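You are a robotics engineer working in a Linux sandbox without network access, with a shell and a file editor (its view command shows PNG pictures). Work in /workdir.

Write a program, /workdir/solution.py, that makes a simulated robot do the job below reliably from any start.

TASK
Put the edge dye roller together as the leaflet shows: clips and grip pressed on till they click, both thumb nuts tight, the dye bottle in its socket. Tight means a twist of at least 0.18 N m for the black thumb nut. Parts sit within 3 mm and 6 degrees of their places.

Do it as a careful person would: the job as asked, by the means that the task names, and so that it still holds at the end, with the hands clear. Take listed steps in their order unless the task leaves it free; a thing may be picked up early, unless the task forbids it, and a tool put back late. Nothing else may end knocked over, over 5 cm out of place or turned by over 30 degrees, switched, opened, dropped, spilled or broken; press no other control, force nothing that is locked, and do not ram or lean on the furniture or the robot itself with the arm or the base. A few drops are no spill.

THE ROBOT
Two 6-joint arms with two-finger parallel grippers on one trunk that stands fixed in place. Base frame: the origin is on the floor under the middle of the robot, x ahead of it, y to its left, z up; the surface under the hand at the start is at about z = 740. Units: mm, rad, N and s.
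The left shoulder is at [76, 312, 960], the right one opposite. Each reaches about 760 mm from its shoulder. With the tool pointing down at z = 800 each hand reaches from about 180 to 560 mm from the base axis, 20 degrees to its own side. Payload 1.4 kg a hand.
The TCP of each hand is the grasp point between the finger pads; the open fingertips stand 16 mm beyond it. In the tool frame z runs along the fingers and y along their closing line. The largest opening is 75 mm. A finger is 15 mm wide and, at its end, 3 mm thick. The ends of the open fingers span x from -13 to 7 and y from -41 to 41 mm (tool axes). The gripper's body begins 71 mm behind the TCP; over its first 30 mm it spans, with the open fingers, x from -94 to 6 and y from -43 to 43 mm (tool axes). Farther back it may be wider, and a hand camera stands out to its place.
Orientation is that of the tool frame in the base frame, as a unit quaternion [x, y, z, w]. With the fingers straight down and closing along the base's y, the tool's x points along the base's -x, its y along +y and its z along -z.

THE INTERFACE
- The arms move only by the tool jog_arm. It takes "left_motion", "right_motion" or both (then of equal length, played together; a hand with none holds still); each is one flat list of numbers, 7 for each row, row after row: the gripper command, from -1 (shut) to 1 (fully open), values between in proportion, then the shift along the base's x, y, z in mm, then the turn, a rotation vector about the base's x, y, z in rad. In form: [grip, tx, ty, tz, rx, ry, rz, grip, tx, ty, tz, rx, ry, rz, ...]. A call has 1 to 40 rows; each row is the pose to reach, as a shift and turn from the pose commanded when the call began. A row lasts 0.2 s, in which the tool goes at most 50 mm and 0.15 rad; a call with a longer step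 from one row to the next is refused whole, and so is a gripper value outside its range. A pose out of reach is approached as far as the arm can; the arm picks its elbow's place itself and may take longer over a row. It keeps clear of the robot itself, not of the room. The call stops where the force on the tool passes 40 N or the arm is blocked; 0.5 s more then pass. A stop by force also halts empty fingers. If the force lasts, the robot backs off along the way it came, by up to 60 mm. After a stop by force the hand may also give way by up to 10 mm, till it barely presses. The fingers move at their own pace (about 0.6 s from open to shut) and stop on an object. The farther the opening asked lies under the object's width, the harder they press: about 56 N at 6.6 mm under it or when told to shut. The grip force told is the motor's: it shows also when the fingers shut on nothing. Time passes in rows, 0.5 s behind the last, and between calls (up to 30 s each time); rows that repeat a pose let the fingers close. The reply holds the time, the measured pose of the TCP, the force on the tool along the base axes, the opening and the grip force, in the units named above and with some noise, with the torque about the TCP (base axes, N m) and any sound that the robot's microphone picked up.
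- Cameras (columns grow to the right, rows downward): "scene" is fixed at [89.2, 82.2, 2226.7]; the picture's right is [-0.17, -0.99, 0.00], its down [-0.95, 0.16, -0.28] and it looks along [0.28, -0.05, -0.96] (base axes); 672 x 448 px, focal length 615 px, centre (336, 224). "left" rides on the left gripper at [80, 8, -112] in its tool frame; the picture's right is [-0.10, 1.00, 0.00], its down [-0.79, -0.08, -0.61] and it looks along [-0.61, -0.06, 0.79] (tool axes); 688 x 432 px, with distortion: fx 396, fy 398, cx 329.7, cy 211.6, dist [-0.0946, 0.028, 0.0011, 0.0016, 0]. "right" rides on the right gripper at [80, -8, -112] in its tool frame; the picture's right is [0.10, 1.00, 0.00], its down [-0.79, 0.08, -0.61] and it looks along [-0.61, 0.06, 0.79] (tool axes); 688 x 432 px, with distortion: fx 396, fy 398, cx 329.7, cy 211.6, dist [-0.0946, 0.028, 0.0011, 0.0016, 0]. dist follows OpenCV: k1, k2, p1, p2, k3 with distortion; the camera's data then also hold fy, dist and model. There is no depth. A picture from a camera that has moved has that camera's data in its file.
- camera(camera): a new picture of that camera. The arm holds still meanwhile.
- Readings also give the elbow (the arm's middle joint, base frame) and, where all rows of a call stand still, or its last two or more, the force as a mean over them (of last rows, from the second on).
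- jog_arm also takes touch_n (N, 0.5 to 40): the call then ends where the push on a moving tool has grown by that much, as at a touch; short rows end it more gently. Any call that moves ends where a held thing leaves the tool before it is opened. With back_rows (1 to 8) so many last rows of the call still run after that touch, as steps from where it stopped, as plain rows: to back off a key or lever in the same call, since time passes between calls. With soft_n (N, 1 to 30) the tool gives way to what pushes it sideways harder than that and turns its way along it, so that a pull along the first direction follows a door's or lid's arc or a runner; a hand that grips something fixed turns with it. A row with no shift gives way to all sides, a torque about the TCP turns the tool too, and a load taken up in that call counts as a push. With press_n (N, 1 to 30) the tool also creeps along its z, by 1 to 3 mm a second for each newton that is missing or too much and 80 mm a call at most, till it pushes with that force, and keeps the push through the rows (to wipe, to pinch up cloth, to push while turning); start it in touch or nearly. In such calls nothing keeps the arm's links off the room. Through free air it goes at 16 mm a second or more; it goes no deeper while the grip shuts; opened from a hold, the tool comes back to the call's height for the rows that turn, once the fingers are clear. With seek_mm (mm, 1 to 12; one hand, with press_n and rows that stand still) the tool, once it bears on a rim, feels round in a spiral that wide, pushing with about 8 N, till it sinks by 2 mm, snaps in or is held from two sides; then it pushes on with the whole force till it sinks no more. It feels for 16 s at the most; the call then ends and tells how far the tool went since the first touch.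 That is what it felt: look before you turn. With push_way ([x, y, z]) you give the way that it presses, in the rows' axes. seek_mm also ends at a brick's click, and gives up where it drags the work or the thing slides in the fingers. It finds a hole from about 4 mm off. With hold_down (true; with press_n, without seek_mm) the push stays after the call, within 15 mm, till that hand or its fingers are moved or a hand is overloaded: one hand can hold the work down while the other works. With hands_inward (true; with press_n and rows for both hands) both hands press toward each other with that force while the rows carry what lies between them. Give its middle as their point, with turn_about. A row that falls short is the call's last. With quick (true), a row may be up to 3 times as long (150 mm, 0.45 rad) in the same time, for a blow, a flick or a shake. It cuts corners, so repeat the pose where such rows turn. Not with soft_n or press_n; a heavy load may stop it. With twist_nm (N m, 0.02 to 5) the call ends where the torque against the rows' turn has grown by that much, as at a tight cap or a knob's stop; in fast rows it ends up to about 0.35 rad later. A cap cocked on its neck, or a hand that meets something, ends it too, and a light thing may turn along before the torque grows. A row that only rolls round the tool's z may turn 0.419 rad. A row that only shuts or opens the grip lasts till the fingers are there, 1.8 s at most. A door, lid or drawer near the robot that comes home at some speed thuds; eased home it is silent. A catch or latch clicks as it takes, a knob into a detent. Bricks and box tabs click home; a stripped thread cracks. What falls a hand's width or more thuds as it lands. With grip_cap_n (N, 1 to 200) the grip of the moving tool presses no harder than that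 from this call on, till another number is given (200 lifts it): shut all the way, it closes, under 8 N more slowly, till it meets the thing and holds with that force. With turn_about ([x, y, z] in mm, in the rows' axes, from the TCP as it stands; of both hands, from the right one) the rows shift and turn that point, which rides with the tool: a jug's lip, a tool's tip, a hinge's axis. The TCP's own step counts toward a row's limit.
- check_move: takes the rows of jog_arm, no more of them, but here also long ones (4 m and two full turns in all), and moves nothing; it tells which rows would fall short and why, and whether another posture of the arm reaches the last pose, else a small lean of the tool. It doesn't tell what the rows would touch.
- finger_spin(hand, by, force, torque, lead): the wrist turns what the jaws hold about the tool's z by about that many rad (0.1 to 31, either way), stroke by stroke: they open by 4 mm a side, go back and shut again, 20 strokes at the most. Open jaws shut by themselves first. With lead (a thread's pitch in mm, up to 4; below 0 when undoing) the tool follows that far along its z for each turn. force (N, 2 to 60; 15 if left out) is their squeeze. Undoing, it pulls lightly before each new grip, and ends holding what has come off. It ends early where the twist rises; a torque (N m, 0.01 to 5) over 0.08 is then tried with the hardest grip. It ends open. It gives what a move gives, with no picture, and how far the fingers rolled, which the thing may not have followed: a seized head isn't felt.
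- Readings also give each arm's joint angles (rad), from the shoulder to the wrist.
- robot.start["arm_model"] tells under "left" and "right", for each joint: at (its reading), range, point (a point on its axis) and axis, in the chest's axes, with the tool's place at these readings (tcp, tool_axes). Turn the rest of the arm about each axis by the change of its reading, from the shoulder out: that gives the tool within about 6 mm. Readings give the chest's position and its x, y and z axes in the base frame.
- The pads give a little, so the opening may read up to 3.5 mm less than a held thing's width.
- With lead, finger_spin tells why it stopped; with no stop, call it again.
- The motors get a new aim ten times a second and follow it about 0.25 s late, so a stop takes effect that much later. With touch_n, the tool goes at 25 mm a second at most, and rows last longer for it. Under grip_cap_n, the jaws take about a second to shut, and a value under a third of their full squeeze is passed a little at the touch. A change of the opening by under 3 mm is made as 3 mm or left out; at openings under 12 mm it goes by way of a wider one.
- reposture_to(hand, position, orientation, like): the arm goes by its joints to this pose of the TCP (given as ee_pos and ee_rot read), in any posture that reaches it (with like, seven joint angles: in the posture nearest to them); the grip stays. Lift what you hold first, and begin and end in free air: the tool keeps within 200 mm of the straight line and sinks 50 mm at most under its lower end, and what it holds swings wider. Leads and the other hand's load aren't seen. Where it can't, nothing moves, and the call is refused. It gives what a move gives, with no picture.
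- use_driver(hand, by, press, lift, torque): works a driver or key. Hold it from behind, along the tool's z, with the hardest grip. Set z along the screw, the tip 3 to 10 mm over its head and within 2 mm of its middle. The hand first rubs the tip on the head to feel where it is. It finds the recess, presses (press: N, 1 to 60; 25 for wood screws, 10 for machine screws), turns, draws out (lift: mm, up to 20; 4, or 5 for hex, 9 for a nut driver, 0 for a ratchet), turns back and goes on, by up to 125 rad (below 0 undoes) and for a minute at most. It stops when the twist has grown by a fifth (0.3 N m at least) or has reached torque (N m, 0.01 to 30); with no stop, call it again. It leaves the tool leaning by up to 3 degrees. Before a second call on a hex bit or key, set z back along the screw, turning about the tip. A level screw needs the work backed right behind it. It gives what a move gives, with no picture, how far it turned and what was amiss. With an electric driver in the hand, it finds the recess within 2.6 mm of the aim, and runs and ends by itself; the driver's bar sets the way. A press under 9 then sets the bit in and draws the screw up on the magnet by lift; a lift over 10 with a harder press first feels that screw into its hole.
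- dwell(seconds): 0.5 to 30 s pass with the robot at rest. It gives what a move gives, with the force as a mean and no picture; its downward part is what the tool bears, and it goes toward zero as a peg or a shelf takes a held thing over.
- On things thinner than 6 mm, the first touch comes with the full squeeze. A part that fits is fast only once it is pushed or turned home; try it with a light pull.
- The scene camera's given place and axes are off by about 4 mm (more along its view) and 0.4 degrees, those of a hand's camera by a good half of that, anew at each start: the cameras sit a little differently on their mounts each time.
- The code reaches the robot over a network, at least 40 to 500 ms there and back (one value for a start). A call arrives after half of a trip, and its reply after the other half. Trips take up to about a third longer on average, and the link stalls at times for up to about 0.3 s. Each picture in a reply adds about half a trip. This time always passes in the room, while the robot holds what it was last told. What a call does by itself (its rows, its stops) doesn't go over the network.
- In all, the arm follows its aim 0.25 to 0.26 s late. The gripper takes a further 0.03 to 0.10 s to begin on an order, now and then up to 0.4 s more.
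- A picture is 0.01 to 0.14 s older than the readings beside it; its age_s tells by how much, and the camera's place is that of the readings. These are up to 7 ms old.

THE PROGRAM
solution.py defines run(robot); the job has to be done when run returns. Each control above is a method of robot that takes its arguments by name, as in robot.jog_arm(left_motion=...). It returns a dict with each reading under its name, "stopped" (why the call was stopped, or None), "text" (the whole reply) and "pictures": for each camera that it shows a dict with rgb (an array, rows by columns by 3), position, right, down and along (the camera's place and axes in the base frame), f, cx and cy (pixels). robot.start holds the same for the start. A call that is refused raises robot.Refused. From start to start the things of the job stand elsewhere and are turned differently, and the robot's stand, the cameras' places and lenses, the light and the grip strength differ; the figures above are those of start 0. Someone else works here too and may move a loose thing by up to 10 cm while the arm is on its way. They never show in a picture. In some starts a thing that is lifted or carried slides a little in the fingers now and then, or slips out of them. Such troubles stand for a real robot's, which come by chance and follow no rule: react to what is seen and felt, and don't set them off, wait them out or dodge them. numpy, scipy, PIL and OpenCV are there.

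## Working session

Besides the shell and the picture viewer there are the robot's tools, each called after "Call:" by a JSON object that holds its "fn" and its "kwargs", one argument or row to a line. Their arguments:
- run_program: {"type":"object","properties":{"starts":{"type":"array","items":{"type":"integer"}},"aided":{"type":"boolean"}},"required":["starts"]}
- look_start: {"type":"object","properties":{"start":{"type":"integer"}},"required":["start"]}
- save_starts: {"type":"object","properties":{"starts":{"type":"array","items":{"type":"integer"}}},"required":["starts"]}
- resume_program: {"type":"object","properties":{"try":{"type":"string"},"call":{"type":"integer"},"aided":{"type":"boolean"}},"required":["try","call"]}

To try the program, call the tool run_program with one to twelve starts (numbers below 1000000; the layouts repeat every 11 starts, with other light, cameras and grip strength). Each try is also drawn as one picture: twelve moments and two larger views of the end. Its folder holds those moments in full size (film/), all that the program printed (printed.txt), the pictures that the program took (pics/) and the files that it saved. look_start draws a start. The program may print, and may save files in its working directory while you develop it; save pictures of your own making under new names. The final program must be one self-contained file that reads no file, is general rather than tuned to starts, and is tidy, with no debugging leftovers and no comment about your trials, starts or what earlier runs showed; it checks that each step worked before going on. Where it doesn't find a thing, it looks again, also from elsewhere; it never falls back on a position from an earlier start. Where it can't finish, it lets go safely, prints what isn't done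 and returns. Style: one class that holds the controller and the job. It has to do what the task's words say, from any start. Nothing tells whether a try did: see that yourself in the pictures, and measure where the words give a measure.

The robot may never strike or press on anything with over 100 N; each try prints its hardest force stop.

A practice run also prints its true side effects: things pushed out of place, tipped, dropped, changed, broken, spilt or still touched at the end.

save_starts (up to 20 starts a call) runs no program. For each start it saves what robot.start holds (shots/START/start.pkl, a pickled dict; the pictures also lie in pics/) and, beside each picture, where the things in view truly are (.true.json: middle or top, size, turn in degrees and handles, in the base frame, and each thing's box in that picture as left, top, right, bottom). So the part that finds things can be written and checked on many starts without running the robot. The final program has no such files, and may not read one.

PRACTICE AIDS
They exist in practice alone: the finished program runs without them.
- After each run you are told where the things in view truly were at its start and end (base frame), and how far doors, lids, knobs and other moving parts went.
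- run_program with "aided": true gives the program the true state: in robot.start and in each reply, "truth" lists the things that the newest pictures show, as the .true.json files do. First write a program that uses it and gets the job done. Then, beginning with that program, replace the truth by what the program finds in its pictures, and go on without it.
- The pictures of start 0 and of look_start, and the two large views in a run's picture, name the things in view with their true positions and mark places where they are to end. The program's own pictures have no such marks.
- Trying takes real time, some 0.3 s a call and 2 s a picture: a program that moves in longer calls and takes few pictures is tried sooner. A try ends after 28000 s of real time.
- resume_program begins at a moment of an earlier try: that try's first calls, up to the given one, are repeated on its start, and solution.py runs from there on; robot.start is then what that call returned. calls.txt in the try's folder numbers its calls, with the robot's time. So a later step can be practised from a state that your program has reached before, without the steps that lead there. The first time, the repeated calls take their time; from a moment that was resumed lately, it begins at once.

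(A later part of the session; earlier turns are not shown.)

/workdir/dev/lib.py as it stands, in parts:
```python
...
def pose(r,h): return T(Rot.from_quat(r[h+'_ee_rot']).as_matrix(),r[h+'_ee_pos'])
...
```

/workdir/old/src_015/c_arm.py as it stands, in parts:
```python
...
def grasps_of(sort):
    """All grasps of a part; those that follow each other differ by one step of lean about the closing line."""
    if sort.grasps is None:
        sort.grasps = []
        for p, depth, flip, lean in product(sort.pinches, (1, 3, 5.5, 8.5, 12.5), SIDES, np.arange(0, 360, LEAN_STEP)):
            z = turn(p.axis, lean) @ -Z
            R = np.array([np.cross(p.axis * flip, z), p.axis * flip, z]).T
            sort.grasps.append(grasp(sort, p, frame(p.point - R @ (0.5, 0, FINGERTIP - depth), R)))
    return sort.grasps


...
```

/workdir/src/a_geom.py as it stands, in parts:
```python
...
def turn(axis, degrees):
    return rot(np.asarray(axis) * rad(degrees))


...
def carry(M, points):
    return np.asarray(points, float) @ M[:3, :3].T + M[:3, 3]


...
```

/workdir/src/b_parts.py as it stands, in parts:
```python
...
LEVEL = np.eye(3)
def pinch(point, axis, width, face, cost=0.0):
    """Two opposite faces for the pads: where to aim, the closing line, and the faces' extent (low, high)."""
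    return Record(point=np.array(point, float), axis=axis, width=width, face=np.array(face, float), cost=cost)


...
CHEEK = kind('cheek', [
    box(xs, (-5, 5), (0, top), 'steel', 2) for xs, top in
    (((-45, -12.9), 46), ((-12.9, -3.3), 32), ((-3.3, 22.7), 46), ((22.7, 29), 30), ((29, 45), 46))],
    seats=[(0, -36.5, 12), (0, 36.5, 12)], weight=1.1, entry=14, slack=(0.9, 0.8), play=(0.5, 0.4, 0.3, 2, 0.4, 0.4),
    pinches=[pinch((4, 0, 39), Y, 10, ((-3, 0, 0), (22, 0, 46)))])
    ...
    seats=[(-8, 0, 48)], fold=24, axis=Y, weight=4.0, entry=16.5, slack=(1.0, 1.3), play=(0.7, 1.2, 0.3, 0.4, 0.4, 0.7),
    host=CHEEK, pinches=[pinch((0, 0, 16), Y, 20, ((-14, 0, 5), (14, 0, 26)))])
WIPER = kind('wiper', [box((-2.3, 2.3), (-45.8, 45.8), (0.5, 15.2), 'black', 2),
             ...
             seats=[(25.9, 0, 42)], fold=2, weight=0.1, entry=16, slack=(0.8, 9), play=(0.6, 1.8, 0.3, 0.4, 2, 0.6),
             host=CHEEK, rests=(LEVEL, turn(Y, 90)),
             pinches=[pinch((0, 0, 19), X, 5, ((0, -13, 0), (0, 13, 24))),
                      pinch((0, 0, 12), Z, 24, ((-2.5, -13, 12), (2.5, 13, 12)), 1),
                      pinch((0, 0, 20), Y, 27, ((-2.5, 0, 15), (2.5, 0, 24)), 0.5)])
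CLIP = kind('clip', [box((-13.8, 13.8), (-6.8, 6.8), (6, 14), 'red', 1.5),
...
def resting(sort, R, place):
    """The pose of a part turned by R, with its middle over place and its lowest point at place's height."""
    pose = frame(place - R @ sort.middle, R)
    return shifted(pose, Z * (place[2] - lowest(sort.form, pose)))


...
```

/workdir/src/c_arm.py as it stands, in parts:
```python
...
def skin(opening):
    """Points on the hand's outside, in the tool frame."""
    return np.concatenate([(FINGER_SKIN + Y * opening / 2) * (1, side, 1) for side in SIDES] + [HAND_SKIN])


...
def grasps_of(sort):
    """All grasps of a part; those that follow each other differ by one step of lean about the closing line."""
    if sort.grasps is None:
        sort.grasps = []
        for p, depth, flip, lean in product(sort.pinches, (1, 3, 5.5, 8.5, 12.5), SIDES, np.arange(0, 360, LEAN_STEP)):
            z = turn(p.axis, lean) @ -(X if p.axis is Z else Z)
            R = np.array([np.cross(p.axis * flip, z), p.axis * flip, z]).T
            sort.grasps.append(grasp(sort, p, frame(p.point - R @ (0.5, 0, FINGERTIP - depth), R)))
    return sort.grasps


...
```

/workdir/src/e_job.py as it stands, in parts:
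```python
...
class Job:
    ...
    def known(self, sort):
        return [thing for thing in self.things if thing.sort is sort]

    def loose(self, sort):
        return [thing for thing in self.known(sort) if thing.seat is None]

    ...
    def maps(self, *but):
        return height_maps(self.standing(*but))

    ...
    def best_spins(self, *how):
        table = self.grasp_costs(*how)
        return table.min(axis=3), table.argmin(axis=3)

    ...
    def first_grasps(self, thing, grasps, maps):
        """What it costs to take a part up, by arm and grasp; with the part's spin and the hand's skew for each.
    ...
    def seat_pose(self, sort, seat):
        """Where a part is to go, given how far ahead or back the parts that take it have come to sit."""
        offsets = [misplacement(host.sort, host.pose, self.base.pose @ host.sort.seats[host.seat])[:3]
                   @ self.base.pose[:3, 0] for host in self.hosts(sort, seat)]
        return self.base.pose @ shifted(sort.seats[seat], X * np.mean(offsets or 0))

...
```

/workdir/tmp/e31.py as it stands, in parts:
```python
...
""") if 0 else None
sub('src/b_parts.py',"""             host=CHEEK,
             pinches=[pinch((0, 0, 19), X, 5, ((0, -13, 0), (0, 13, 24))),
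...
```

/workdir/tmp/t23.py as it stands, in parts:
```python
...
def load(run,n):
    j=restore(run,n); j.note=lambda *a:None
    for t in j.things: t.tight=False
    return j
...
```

```bash
cd /workdir && cat > tmp/t24.py <<'E'
exec(open('/workdir/tmp/t23.py').read().split("if __name__")[0])
j=load('015_start116',186); t=j.loose(WIPER)[0]; t.pose=resting(WIPER,turn(Z,40)@turn(Y,90),np.array((400,-20,740.)))
G=grasps_of(WIPER); maps=j.maps(t)
st,sp,sk=j.first_grasps(t,G,maps)
from collections import Counter
for k in np.argsort(st.min(0))[:14]:
    g=G[k]; print(k,g.pinch.width,st[:,k].round(1),g.pose[:3,2].round(2),round(g.cost,1),sk[:,k])
goals=[j.seat_pose(WIPER,0)]
(fit,),_=j.best_spins(WIPER,G,goals,maps,RELEASE_GAP,46,Z*22)
for w in (5,24,27):
    ks=[k for k in np.argsort(fit.min(0)) if G[k].pinch.width==w and np.isfinite(fit[:,k].min())]
    print(w,len(ks),[(k,round(float(fit[:,k].min()),1),G[k].pose[:3,2].round(2).tolist()) for k in ks[:6]])
for w in (5,24,27):
    print(w,[(k,round(g.cost,1),g.pose[:3,2].round(2).tolist()) for k,g in enumerate(G) if g.pinch.width==w and np.isfinite(g.cost) and k%480<96*2][:40])
j=load('015_start117',345); t=j.known(PLATE)[0]; t.seat=None; t.arm=None; j.arms[0].load=j.arms[1].load=None; t.pose=resting(PLATE,turn(Z,30),np.array((380,-60,740.)))
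G=grasps_of(PLATE); maps=j.maps(t)
st,sp,sk=j.first_grasps(t,G,maps)
for k in np.argsort(st.min(0))[:6]:
    g=G[k]; print(k,g.pinch.width,st[:,k].round(1),g.pose[:3,2].round(2),round(g.cost,1),sk[:,k])
print([(k,round(g.cost,1),g.pose[:3,2].round(2).tolist(),carry(g.pose,skin(60))[:,2].min().round(1)) for k,g in enumerate(G) if np.isfinite(g.cost) and g.pinch.cost>2 and carry(g.pose,skin(60))[:,2].min()>0])
E
timeout 300 python3 tmp/t24.py
```

```text
552 24 [7.8 6.8] [ 1. -0.  0.] 1.7 [0 0]
528 24 [7.8 6.8] [-1.  0.  0.] 1.7 [0 0]
480 24 [inf 6.8] [-1.  0.  0.] 1.7 [0 0]
504 24 [inf 6.8] [ 1. -0.  0.] 1.7 [0 0]
1432 27 [inf inf] [ 0.87  0.   -0.5 ] inf [0 0]
1433 27 [inf inf] [ 0.79  0.   -0.61] inf [0 0]
1434 27 [inf inf] [ 0.71  0.   -0.71] inf [0 0]
1435 27 [inf inf] [ 0.61  0.   -0.79] inf [0 0]
1436 27 [inf inf] [ 0.5   0.   -0.87] inf [0 0]
1437 27 [inf inf] [ 0.38  0.   -0.92] inf [0 0]
1438 27 [inf inf] [ 0.26  0.   -0.97] inf [0 0]
1439 27 [inf inf] [ 0.13  0.   -0.99] inf [0 0]
1424 27 [inf inf] [0.87 0.   0.5 ] inf [0 0]
1425 27 [inf inf] [0.92 0.   0.38] inf [0 0]
5 0 []
24 0 []
27 6 [(np.int64(964), 4.4, [-0.5, 0.0, -0.87]), (np.int64(1052), 4.4, [0.5, 0.0, -0.87]), (np.int64(1051), 4.6, [0.61, 0.0, -0.79]), (np.int64(965), 4.6, [-0.61, 0.0, -0.79]), (np.int64(1050), 4.7, [0.71, 0.0, -0.71]), (np.int64(966), 4.7, [-0.71, 0.0, -0.71])]
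5 [(0, np.float64(0.5), [0.0, 0.0, -1.0]), (1, np.float64(0.6), [0.0, 0.13, -0.99]), (2, np.float64(0.6), [0.0, 0.26, -0.97]), (3, np.float64(0.7), [0.0, 0.38, -0.92]), (4, np.float64(0.7), [0.0, 0.5, -0.87]), (5, np.float64(0.6), [0.0, 0.61, -0.79]), (6, np.float64(0.6), [0.0, 0.71, -0.71]), (7, np.float64(0.5), [0.0, 0.79, -0.61]), (8, np.float64(0.5), [0.0, 0.87, -0.5]), (9, np.float64(0.5), [0.0, 0.92, -0.38]), (10, np.float64(0.5), [0.0, 0.97, -0.26]), (11, np.float64(0.5), [0.0, 0.99, -0.13]), (12, np.float64(0.4), [0.0, 1.0, -0.0]), (13, np.float64(0.4), [0.0, 0.99, 0.13]), (14, np.float64(0.4), [0.0, 0.97, 0.26]), (15, np.float64(0.3), [0.0, 0.92, 0.38]), (16, np.float64(0.3), [0.0, 0.87, 0.5]), (17, np.float64(0.3), [0.0, 0.79, 0.61]), (18, np.float64(0.2), [0.0, 0.71, 0.71]), (19, np.float64(0.2), [0.0, 0.61, 0.79]), (20, np.float64(0.2), [0.0, 0.5, 0.87]), (21, np.float64(0.2), [0.0, 0.38, 0.92]), (22, np.float64(0.2), [0.0, 0.26, 0.97]), (23, np.float64(0.2), [0.0, 0.13, 0.99]), (24, np.float64(0.2), [0.0, 0.0, 1.0]), (25, np.float64(0.2), [0.0, -0.13, 0.99]), (26, np.float64(0.2), [0.0, -0.26, 0.97]), (27, np.float64(0.2), [0.0, -0.38, 0.92]), (28, np.float64(0.2), [0.0, -0.5, 0.87]), (29, np.float64(0.2), [0.0, -0.61, 0.79]), (30, np.float64(0.2), [0.0, -0.71, 0.71]), (31, np.float64(0.2), [0.0, -0.79, 0.61]), (32, np.float64(0.2), [0.0, -0.87, 0.5]), (33, np.float64(0.2), [0.0, -0.92, 0.38]), (34, np.float64(0.2), [0.0, -0.97, 0.26]), (35, np.float64(0.2), [0.0, -0.99, 0.13]), (36, np.float64(0.2), [0.0, -1.0, 0.0]), (37, np.float64(0.3), [0.0, -0.99, -0.13]), (38, np.float64(0.3), [0.0, -0.97, -0.26]), (39, np.float64(0.4), [0.0, -0.92, -0.38])]
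24 [(480, np.float64(1.7), [-1.0, 0.0, 0.0]), (481, np.float64(1.8), [-0.99, -0.13, 0.0]), (482, np.float64(1.9), [-0.97, -0.26, 0.0]), (483, np.float64(2.1), [-0.92, -0.38, 0.0]), (484, np.float64(2.0), [-0.87, -0.5, 0.0]), (485, np.float64(2.1), [-0.79, -0.61, 0.0]), (486, np.float64(2.0), [-0.71, -0.71, 0.0]), (487, np.float64(1.8), [-0.61, -0.79, 0.0]), (488, np.float64(1.7), [-0.5, -0.87, 0.0]), (489, np.float64(1.6), [-0.38, -0.92, 0.0]), (490, np.float64(1.6), [-0.26, -0.97, 0.0]), (491, np.float64(1.6), [-0.13, -0.99, 0.0]), (492, np.float64(1.6), [-0.0, -1.0, 0.0]), (493, np.float64(1.6), [0.13, -0.99, 0.0]), (494, np.float64(1.6), [0.26, -0.97, 0.0]), (495, np.float64(1.6), [0.38, -0.92, 0.0]), (496, np.float64(1.6), [0.5, -0.87, 0.0]), (497, np.float64(1.6), [0.61, -0.79, 0.0]), (498, np.float64(1.5), [0.71, -0.71, 0.0]), (499, np.float64(1.5), [0.79, -0.61, 0.0]), (500, np.float64(1.5), [0.87, -0.5, 0.0]), (501, np.float64(1.5), [0.92, -0.38, 0.0]), (502, np.float64(1.6), [0.97, -0.26, 0.0]), (503, np.float64(1.7), [0.99, -0.13, 0.0]), (504, np.float64(1.7), [1.0, -0.0, 0.0]), (505, np.float64(1.8), [0.99, 0.13, 0.0]), (506, np.float64(1.9), [0.97, 0.26, 0.0]), (507, np.float64(2.1), [0.92, 0.38, 0.0]), (508, np.float64(2.0), [0.87, 0.5, 0.0]), (509, np.float64(2.1), [0.79, 0.61, 0.0]), (510, np.float64(2.0), [0.71, 0.71, 0.0]), (511, np.float64(1.8), [0.61, 0.79, 0.0]), (512, np.float64(1.7), [0.5, 0.87, 0.0]), (513, np.float64(1.6), [0.38, 0.92, 0.0]), (514, np.float64(1.6), [0.26, 0.97, 0.0]), (515, np.float64(1.6), [0.13, 0.99, 0.0]), (516, np.float64(1.6), [0.0, 1.0, 0.0]), (517, np.float64(1.6), [-0.13, 0.99, 0.0]), (518, np.float64(1.6), [-0.26, 0.97, 0.0]), (519, np.float64(1.6), [-0.38, 0.92, 0.0])]
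27 [(960, np.float64(3.1), [0.0, 0.0, -1.0]), (961, np.float64(2.7), [-0.13, 0.0, -0.99]), (962, np.float64(2.7), [-0.26, 0.0, -0.97]), (963, np.float64(2.7), [-0.38, 0.0, -0.92]), (964, np.float64(2.5), [-0.5, 0.0, -0.87]), (965, np.float64(2.5), [-0.61, 0.0, -0.79]), (966, np.float64(2.5), [-0.71, 0.0, -0.71]), (983, np.float64(2.6), [-0.13, 0.0, 0.99]), (984, np.float64(2.6), [-0.0, 0.0, 1.0]), (985, np.float64(2.6), [0.13, 0.0, 0.99]), (986, np.float64(2.4), [0.26, 0.0, 0.97]), (987, np.float64(2.3), [0.38, 0.0, 0.92]), (988, np.float64(2.3), [0.5, 0.0, 0.87]), (989, np.float64(2.1), [0.61, 0.0, 0.79]), (990, np.float64(2.1), [0.71, 0.0, 0.71]), (1003, np.float64(2.5), [0.61, 0.0, -0.79]), (1004, np.float64(2.5), [0.5, 0.0, -0.87]), (1005, np.float64(2.7), [0.38, 0.0, -0.92]), (1006, np.float64(2.7), [0.26, 0.0, -0.97]), (1007, np.float64(2.7), [0.13, 0.0, -0.99]), (1008, np.float64(3.1), [0.0, 0.0, -1.0]), (1009, np.float64(2.7), [-0.13, 0.0, -0.99]), (1010, np.float64(2.7), [-0.26, 0.0, -0.97]), (1011, np.float64(2.7), [-0.38, 0.0, -0.92]), (1012, np.float64(2.5), [-0.5, 0.0, -0.87]), (1013, np.float64(2.5), [-0.61, 0.0, -0.79]), (1026, np.float64(2.1), [-0.71, 0.0, 0.71]), (1027, np.float64(2.1), [-0.61, 0.0, 0.79]), (1028, np.float64(2.3), [-0.5, 0.0, 0.87]), (1029, np.float64(2.3), [-0.38, 0.0, 0.92]), (1030, np.float64(2.4), [-0.26, 0.0, 0.97]), (1031, np.float64(2.6), [-0.13, 0.0, 0.99]), (1032, np.float64(2.6), [-0.0, 0.0, 1.0]), (1033, np.float64(2.6), [0.13, 0.0, 0.99]), (1050, np.float64(2.5), [0.71, 0.0, -0.71]), (1051, np.float64(2.5), [0.61, 0.0, -0.79]), (1052, np.float64(2.5), [0.5, 0.0, -0.87]), (1053, np.float64(2.7), [0.38, 0.0, -0.92]), (1054, np.float64(2.7), [0.26, 0.0, -0.97]), (1055, np.float64(2.7), [0.13, 0.0, -0.99])]
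960 58 [9.2 inf] [ 0.  0. -1.] 3.7 [0 0]
1008 58 [9.5 9.4] [ 0.  0. -1.] 3.7 [0 0]
1432 58 [inf inf] [ 0.87  0.   -0.5 ] 3.2 [0 0]
1433 58 [inf inf] [ 0.79  0.   -0.61] 3.3 [0 0]
1434 58 [inf inf] [ 0.71  0.   -0.71] 3.3 [0 0]
1435 58 [inf inf] [ 0.61  0.   -0.79] 3.3 [0 0]
[(960, np.float64(3.7), [0.0, 0.0, -1.0], np.float64(1.5)), (961, np.float64(3.9), [-0.13, 0.0, -0.99], np.float64(0.7)), (1006, np.float64(3.5), [0.26, 0.0, -0.97], np.float64(0.0)), (1007, np.float64(3.6), [0.13, 0.0, -0.99], np.float64(0.7)), (1008, np.float64(3.7), [0.0, 0.0, -1.0], np.float64(1.5)), (1009, np.float64(3.6), [-0.13, 0.0, -0.99], np.float64(0.7)), (1010, np.float64(3.5), [-0.26, 0.0, -0.97], np.float64(0.0)), (1055, np.float64(3.9), [0.13, 0.0, -0.99], np.float64(0.7))]
```

```bash
cd /workdir && ls runs | tr '\n' ' '; grep -H "slipped" runs/01[2-5]*/log.txt | cut -c1-200; cat dev/tab.py | head -40
```

```text
002_start1 003_start0 004_start0 005_start4 006_start4 007_start4 008_start15 008_start4 009_start15 009_start4 010_start0 010_start1 010_start10 010_start2 010_start3 010_start4 010_start5 010_start6 010_start7 010_start8 010_start9 011_start0 011_start1 011_start10 011_start6 011_start8 012_start1 012_start10 012_start3 012_start4 012_start7 013_start10 013_start11 013_start3 013_start4 013_start5 013_start7 013_start8 013_start9 014_start0 014_start1 014_start10 014_start2 014_start3 014_start4 014_start5 014_start6 014_start7 014_start8 014_start9 015_start110 015_start111 015_start112 015_start113 015_start114 015_start115 015_start116 015_start117 015_start118 015_start119 015_start120 016_start117 017_start117 sim2 runs/012_start3/log.txt:[154 351s] LOST cheek has slipped out
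runs/012_start3/log.txt:[180 402s] LOST cheek has slipped out
runs/013_start4/log.txt:[262 566s] LOST nut has slipped out
runs/013_start4/log.txt:[283 608s] LOST nut has slipped out
runs/013_start4/log.txt:[301 646s] LOST nut has slipped out
runs/013_start4/log.txt:[322 688s] LOST nut has slipped out
runs/013_start9/log.txt:[163 424s] LOST nut has slipped out
runs/014_start5/log.txt:[110 272s] LOST cheek has slipped out
runs/014_start5/log.txt:[110 272s] MISHAP the cheek has slipped out
runs/015_start111/log.txt:[52 142s] LOST trough has slipped out
runs/015_start111/log.txt:[52 142s] MISHAP the trough has slipped out
runs/015_start115/log.txt:[316 628s] LOST plate has slipped out
runs/015_start115/log.txt:[316 628s] MISHAP the plate has slipped out
import sys,re,glob,collections
R=collections.defaultdict(list)
for d in sorted(glob.glob(f'/workdir/runs/{sys.argv[1]}_start*'),key=lambda d:int(d.split('start')[-1])):
    cur=None
    for l in open(d+'/log.txt'):
        m=re.match(r'\[(\d+) (\d+)s\] (lined up|in|peck|wiggle|released|press|lower) (\w+) (\d) (\(.*?\))(\(.*?\))(.*)',l)
        if not m: continue
        n,t,w,k,seat,p,r,rest=m.groups()
        if w=='lined up': cur=[d.split('start')[-1],n,seat,p,0,'','']; R[k].append(cur)
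        elif cur is None: continue
        elif w=='peck': cur[4]+=1
        elif w=='wiggle': cur[6]+=' w'+rest.split(']')[1].split()[0]
        elif w=='in': cur[5]='in '+p+r
        elif w=='press': cur[6]+=' p'+rest.split()[0]
        elif w=='released': cur[6]+=' rel'+p+r+rest.rstrip()
for k in R:
    if len(sys.argv)>2 and k not in sys.argv[2:]: continue
    print('##',k)
    for c in R[k]: print(*c)
```

```bash
cd /workdir && for x in "014_start5 110" "015_start111 52" "015_start115 316"; do set -- $x; echo "#### $1"; grep -v '^       pic' runs/$1/log.txt | grep -B7 -A9 "LOST .* has slipped" | cut -c1-230; done
```

```text
#### 014_start5
[92 242s] wiggle trough 0 (4.0 0.4 -0.8)(0.2 -0.1 0.0) [1.6 5.2] 3.62 F (-0.4 2.0 -0.2) lag (3.5 -2.0 5.4)
[93 246s] in trough 0 (4.2 1.1 -0.4)(0.3 -0.1 -0.1) 1 F (-0.3 0.6 -0.1) lag (2.0 -0.8 3.5)
[99 253s] released trough 0 (2.5 1.0 -0.4)(0.3 0.6 -0.0) 0.66 0.64 [ 1.2  0.9 -0.2]
       trough:0.64(1.1 0.9 -0.0)0.3
[99 253s] == fit the cheek
[99 253s] PICK cheek (503.1 290.6 749.3)(-1.0 -0.1 0.1) left seat 1 cost 2.0 w 10 skew (0 0 0) z (0.50 -0.01 -0.87) x (-0.87 0.02 -0.50) -> z (0.50 0.00 -0.87) x (-0.87 0.00 -0.50)
[110 272s]    !! stopped in row 11 (left hand): the held thing left the tool; the commanded pose is now the measured one
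[110 272s] LOST cheek has slipped out
[110 272s] MISHAP the cheek has slipped out
[111 275s] == find the cheek
[113 276s] recognise cheek (503 291 772) 50 0.82 (500.2 290.8 748.8)(-1.1 -0.4 0.0) 
       cheek:0.82(-3.2 0.2 -0.3)0.3
[115 280s] FOUND cheek (500.1 290.6 748.7)(-0.9 -0.3 -0.0)
[115 280s] == fit the cheek
[115 280s] PICK cheek (502.5 230.2 748.8)(-0.9 -0.1 -0.0) left seat 1 cost 2.0 w 10 skew (0 0 0) z (0.50 -0.01 -0.87) x (-0.87 0.01 -0.50) -> z (0.50 0.00 -0.87) x (-0.87 0.00 -0.50)
[129 300s] held open 9.2 vs plan (0.3 0.2 -0.6)(0.5 0.3 -0.3)
[133 308s] lined up cheek 1 (-0.5 -0.3 19.5)(-0.2 -0.0 -0.0) F (-5.6 4.8 -1.5) lag (-0.7 -0.0 0.1)
#### 015_start111
[39 113s] recognise clip (450 -329 748) 45 0.51 (446.6 -319.0 739.9)(53.7 -0.0 -0.0) 
       clip:0.51(-1.0 0.0 -0.0)6.3
[41 116s] FOUND clip (447.0 -318.7 739.8)(53.7 0.0 -0.0)
[41 116s] == fit the trough
[41 116s] PICK trough (259.1 141.8 739.9)(121.5 -0.1 0.1) right seat 0 cost 6.2 w 52 skew (0 0 0) z (-0.37 0.60 -0.71) x (0.37 -0.60 -0.71) -> z (0.71 0.00 -0.71) x (-0.71 -0.00 -0.71)
[51 135s] held open 50.9 vs plan (-0.6 0.0 0.2)(0.3 -0.1 0.1)
[52 142s]    !! stopped in row 31 (right hand): the held thing left the tool; the commanded pose is now the measured one
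[52 142s] LOST trough has slipped out
[52 142s] MISHAP the trough has slipped out
[53 145s] == find the trough
[55 147s] recognise trough (484 -200 766) 50 0.79 (488.3 -198.7 763.4)(145.8 1.6 3.4) askew
       trough:0.79(-5.2 -4.9 10.6)4.3
[57 150s] FOUND trough (488.3 -199.2 763.2)(145.9 1.2 3.6)
[57 150s] == fit the trough
[57 150s] PICK trough (488.3 -199.2 763.2)(145.9 1.2 3.6) right seat 0 cost 2.0 w 52 skew (0 0 0) z (0.20 -0.21 -0.96) x (-0.80 0.53 -0.28) -> z (0.26 -0.00 -0.97) x (-0.97 -0.00 -0.26)
[68 165s] held open 50.9 vs plan (-1.0 -0.3 0.9)(-1.5 1.2 0.3)
[73 174s] lined up trough 0 (-0.5 -0.7 19.3)(0.3 0.1 -0.1) F (-0.9 -0.4 -1.8) lag (-0.5 -0.6 -0.0)
#### 015_start115
[296 591s] in grip 0 (0.2 3.1 0.1)(-0.2 0.0 -0.0) 0 F (-4.0 -1.2 -0.2) lag (-0.3 -2.1 -0.7)
[298 596s] press grip 0 (0.7 0.7 -1.1)(1.1 -0.0 -0.2) 16 F (-1.1 -0.5 0.1) lag (0.4 -0.8 -0.0)
[299 601s]    !! heard: snap
[299 601s] press grip 0 (0.3 0.3 -0.7)(1.0 -0.0 -0.3) 20 F (-3.1 -0.1 0.1) lag (-0.5 -0.5 0.4)
[304 608s] == fit the plate
[304 608s] PICK plate (500.3 -445.2 761.1)(-21.3 0.0 -0.2) right seat 0 cost 4.0 w 58 skew (0 0 0) z (0.46 -0.18 -0.87) x (-0.81 0.31 -0.50) -> z (0.50 -0.00 -0.87) x (-0.87 0.00 -0.50)
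[316 628s]    !! stopped in row 11 (right hand): the held thing left the tool; the commanded pose is now the measured one
[316 628s] LOST plate has slipped out
[316 628s] MISHAP the plate has slipped out
[317 631s] == find the plate
[319 632s] recognise plate (500 -446 763) 50 0.88 (492.5 -442.3 762.8)(-20.9 0.1 -0.5) 
       plate:0.88(-7.8 3.9 1.8)0.4
[321 636s] FOUND plate (492.7 -442.9 761.7)(-21.0 -0.0 -0.4)
[321 636s] == fit the plate
[321 636s] PICK plate (492.7 -442.9 761.7)(-21.0 -0.0 -0.4) right seat 0 cost 4.4 w 58 skew (0 0 0) z (0.36 -0.14 -0.92) x (-0.86 0.33 -0.38) -> z (0.38 -0.00 -0.92) x (-0.92 0.00 -0.38)
[337 657s] held open 57.5 vs plan (0.2 0.1 0.6)(-0.1 -0.2 -0.0)
[341 665s] lined up plate 0 (-0.9 -0.6 23.5)(0.1 0.1 0.1) F (-1.1 -0.7 -3.0) lag (-0.7 0.2 -0.7)
```

```bash
cd /workdir && python3 - <<'E'
p='src/c_arm.py'; s=open(p).read()
s=s.replace("z = turn(p.axis, lean) @ -(X if p.axis is Z else Z)","z = turn(p.axis, lean) @ -Z")
open(p,'w').write(s)
p='src/b_parts.py'; s=open(p).read()
s=s.replace("host=CHEEK, rests=(LEVEL, turn(Y, 90)),","host=CHEEK,").replace("""                      pinch((0, 0, 12), Z, 24, ((-2.5, -13, 12), (2.5, 13, 12)), 1),\n""","")
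open(p,'w').write(s)
E
grep -n "WIPER = " -A7 src/b_parts.py; (timeout 560 python3 dev/sim.py 1 540 > tmp/sim1.out 2>&1 &); timeout 560 python3 dev/sim.py 2 540; sleep 5; cat tmp/sim1.out; for s in 1 2; do grep -v '^       ' runs/sim$s/log.txt | grep "==\|MISHAP\|END\|tight\|Error" | cut -c1-120 | tr '\n' ';'; echo; done
```

```text
78:WIPER = kind('wiper', [box((-2.3, 2.3), (-45.8, 45.8), (0.5, 15.2), 'black', 2),
79-                       box((-1.4, 1.4), (-13.7, 13.7), (15.2, 23.7), 'black', 2)],
80-             seats=[(25.9, 0, 42)], fold=2, weight=0.1, entry=16, slack=(0.8, 9), play=(0.6, 1.8, 0.3, 0.4, 2, 0.6),
81-             host=CHEEK,
82-             pinches=[pinch((0, 0, 19), X, 5, ((0, -13, 0), (0, 13, 24))),
83-                      pinch((0, 0, 20), Y, 27, ((-2.5, 0, 15), (2.5, 0, 24)), 0.5)])
84-CLIP = kind('clip', [box((-13.8, 13.8), (-6.8, 6.8), (6, 14), 'red', 1.5),
85-                     box((-3.7, 3.7), (-3.9, 3.9), (0, 6), 'red', 1.5)],
[0 0s] == find the base;[5 12s] == find the parts board;[8 22s] == find the roller rest;[11 30s] == find the bottle;[15 36s] == find the trough;[20 51s] == find the nut;[25 67s] == find the nut;[29 76s] == find the clip;[33 84s] == find the clip;[38 101s] == fit the trough;[68 166s] == fit the cheek;[95 221s] == fit the cheek;[115 258s] == find the cheek;[119 265s] == fit the cheek;[146 320s] == fit the roller;[172 366s] == fit the wiper;[193 409s] == find the wiper;[197 414s] == fit the wiper;[225 469s] == fit the clip;[253 522s] == fit the clip;[274 566s] == find the clip;[279 583s] == fit the clip;[307 637s] == fit the grip;[333 688s] == fit the plate;[360 736s] == fit the fence;[386 782s] == fit the nut;[414 835s] == tighten the nut;[441 939s] tight nut 0 (-1.0 -0.1 -2.5)(-0.8 -0.1 0.0) 1200.0 0.68;[441 939s] ==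 fit the nut;[469 989s] == tighten the nut;[500 1097s] tight nut 1 (-0.2 0.1 -0.4)(-0.6 0.7 0.0) 1230.0 0.7;[500 1097s] == fit the bottle;[528 1159s] END cpu 66;
[0 0s] == find the base;[5 14s] == find the parts board;[7 17s] == find the roller rest;[10 25s] == find the bottle;[15 35s] == find the trough;[19 42s] == find the nut;[23 50s] == find the nut;[27 55s] == find the clip;[31 64s] == find the clip;[36 81s] == take the clip off the base;[56 114s] == find the clip;[61 130s] == fit the trough;[90 186s] == fit the cheek;[116 232s] == fit the cheek;[142 279s] == fit the roller;[170 337s] == fit the wiper;[198 390s] == fit the clip;[228 455s] == fit the clip;[248 490s] == find the clip;[253 506s] == fit the clip;[281 557s] == fit the grip;[308 616s] == fit the plate;[334 665s] == fit the fence;[360 712s] == fit the nut;[389 775s] == tighten the nut;[416 874s] tight nut 0 (0.0 1.1 -2.4)(0.2 0.8 0.0) 1200.0 0.68;[416 874s] == fit the nut;[444 927s] == tighten the nut;[487 1050s] tight nut 1 (0.1 0.3 -0.4)(0.8 1.4 0.0) 1200.0 0.72;[487 1050s] == fit the bottle;[508 1091s] == find the bottle;[512 1097s] == fit the bottle;[539 1153s] END cpu 68;
```

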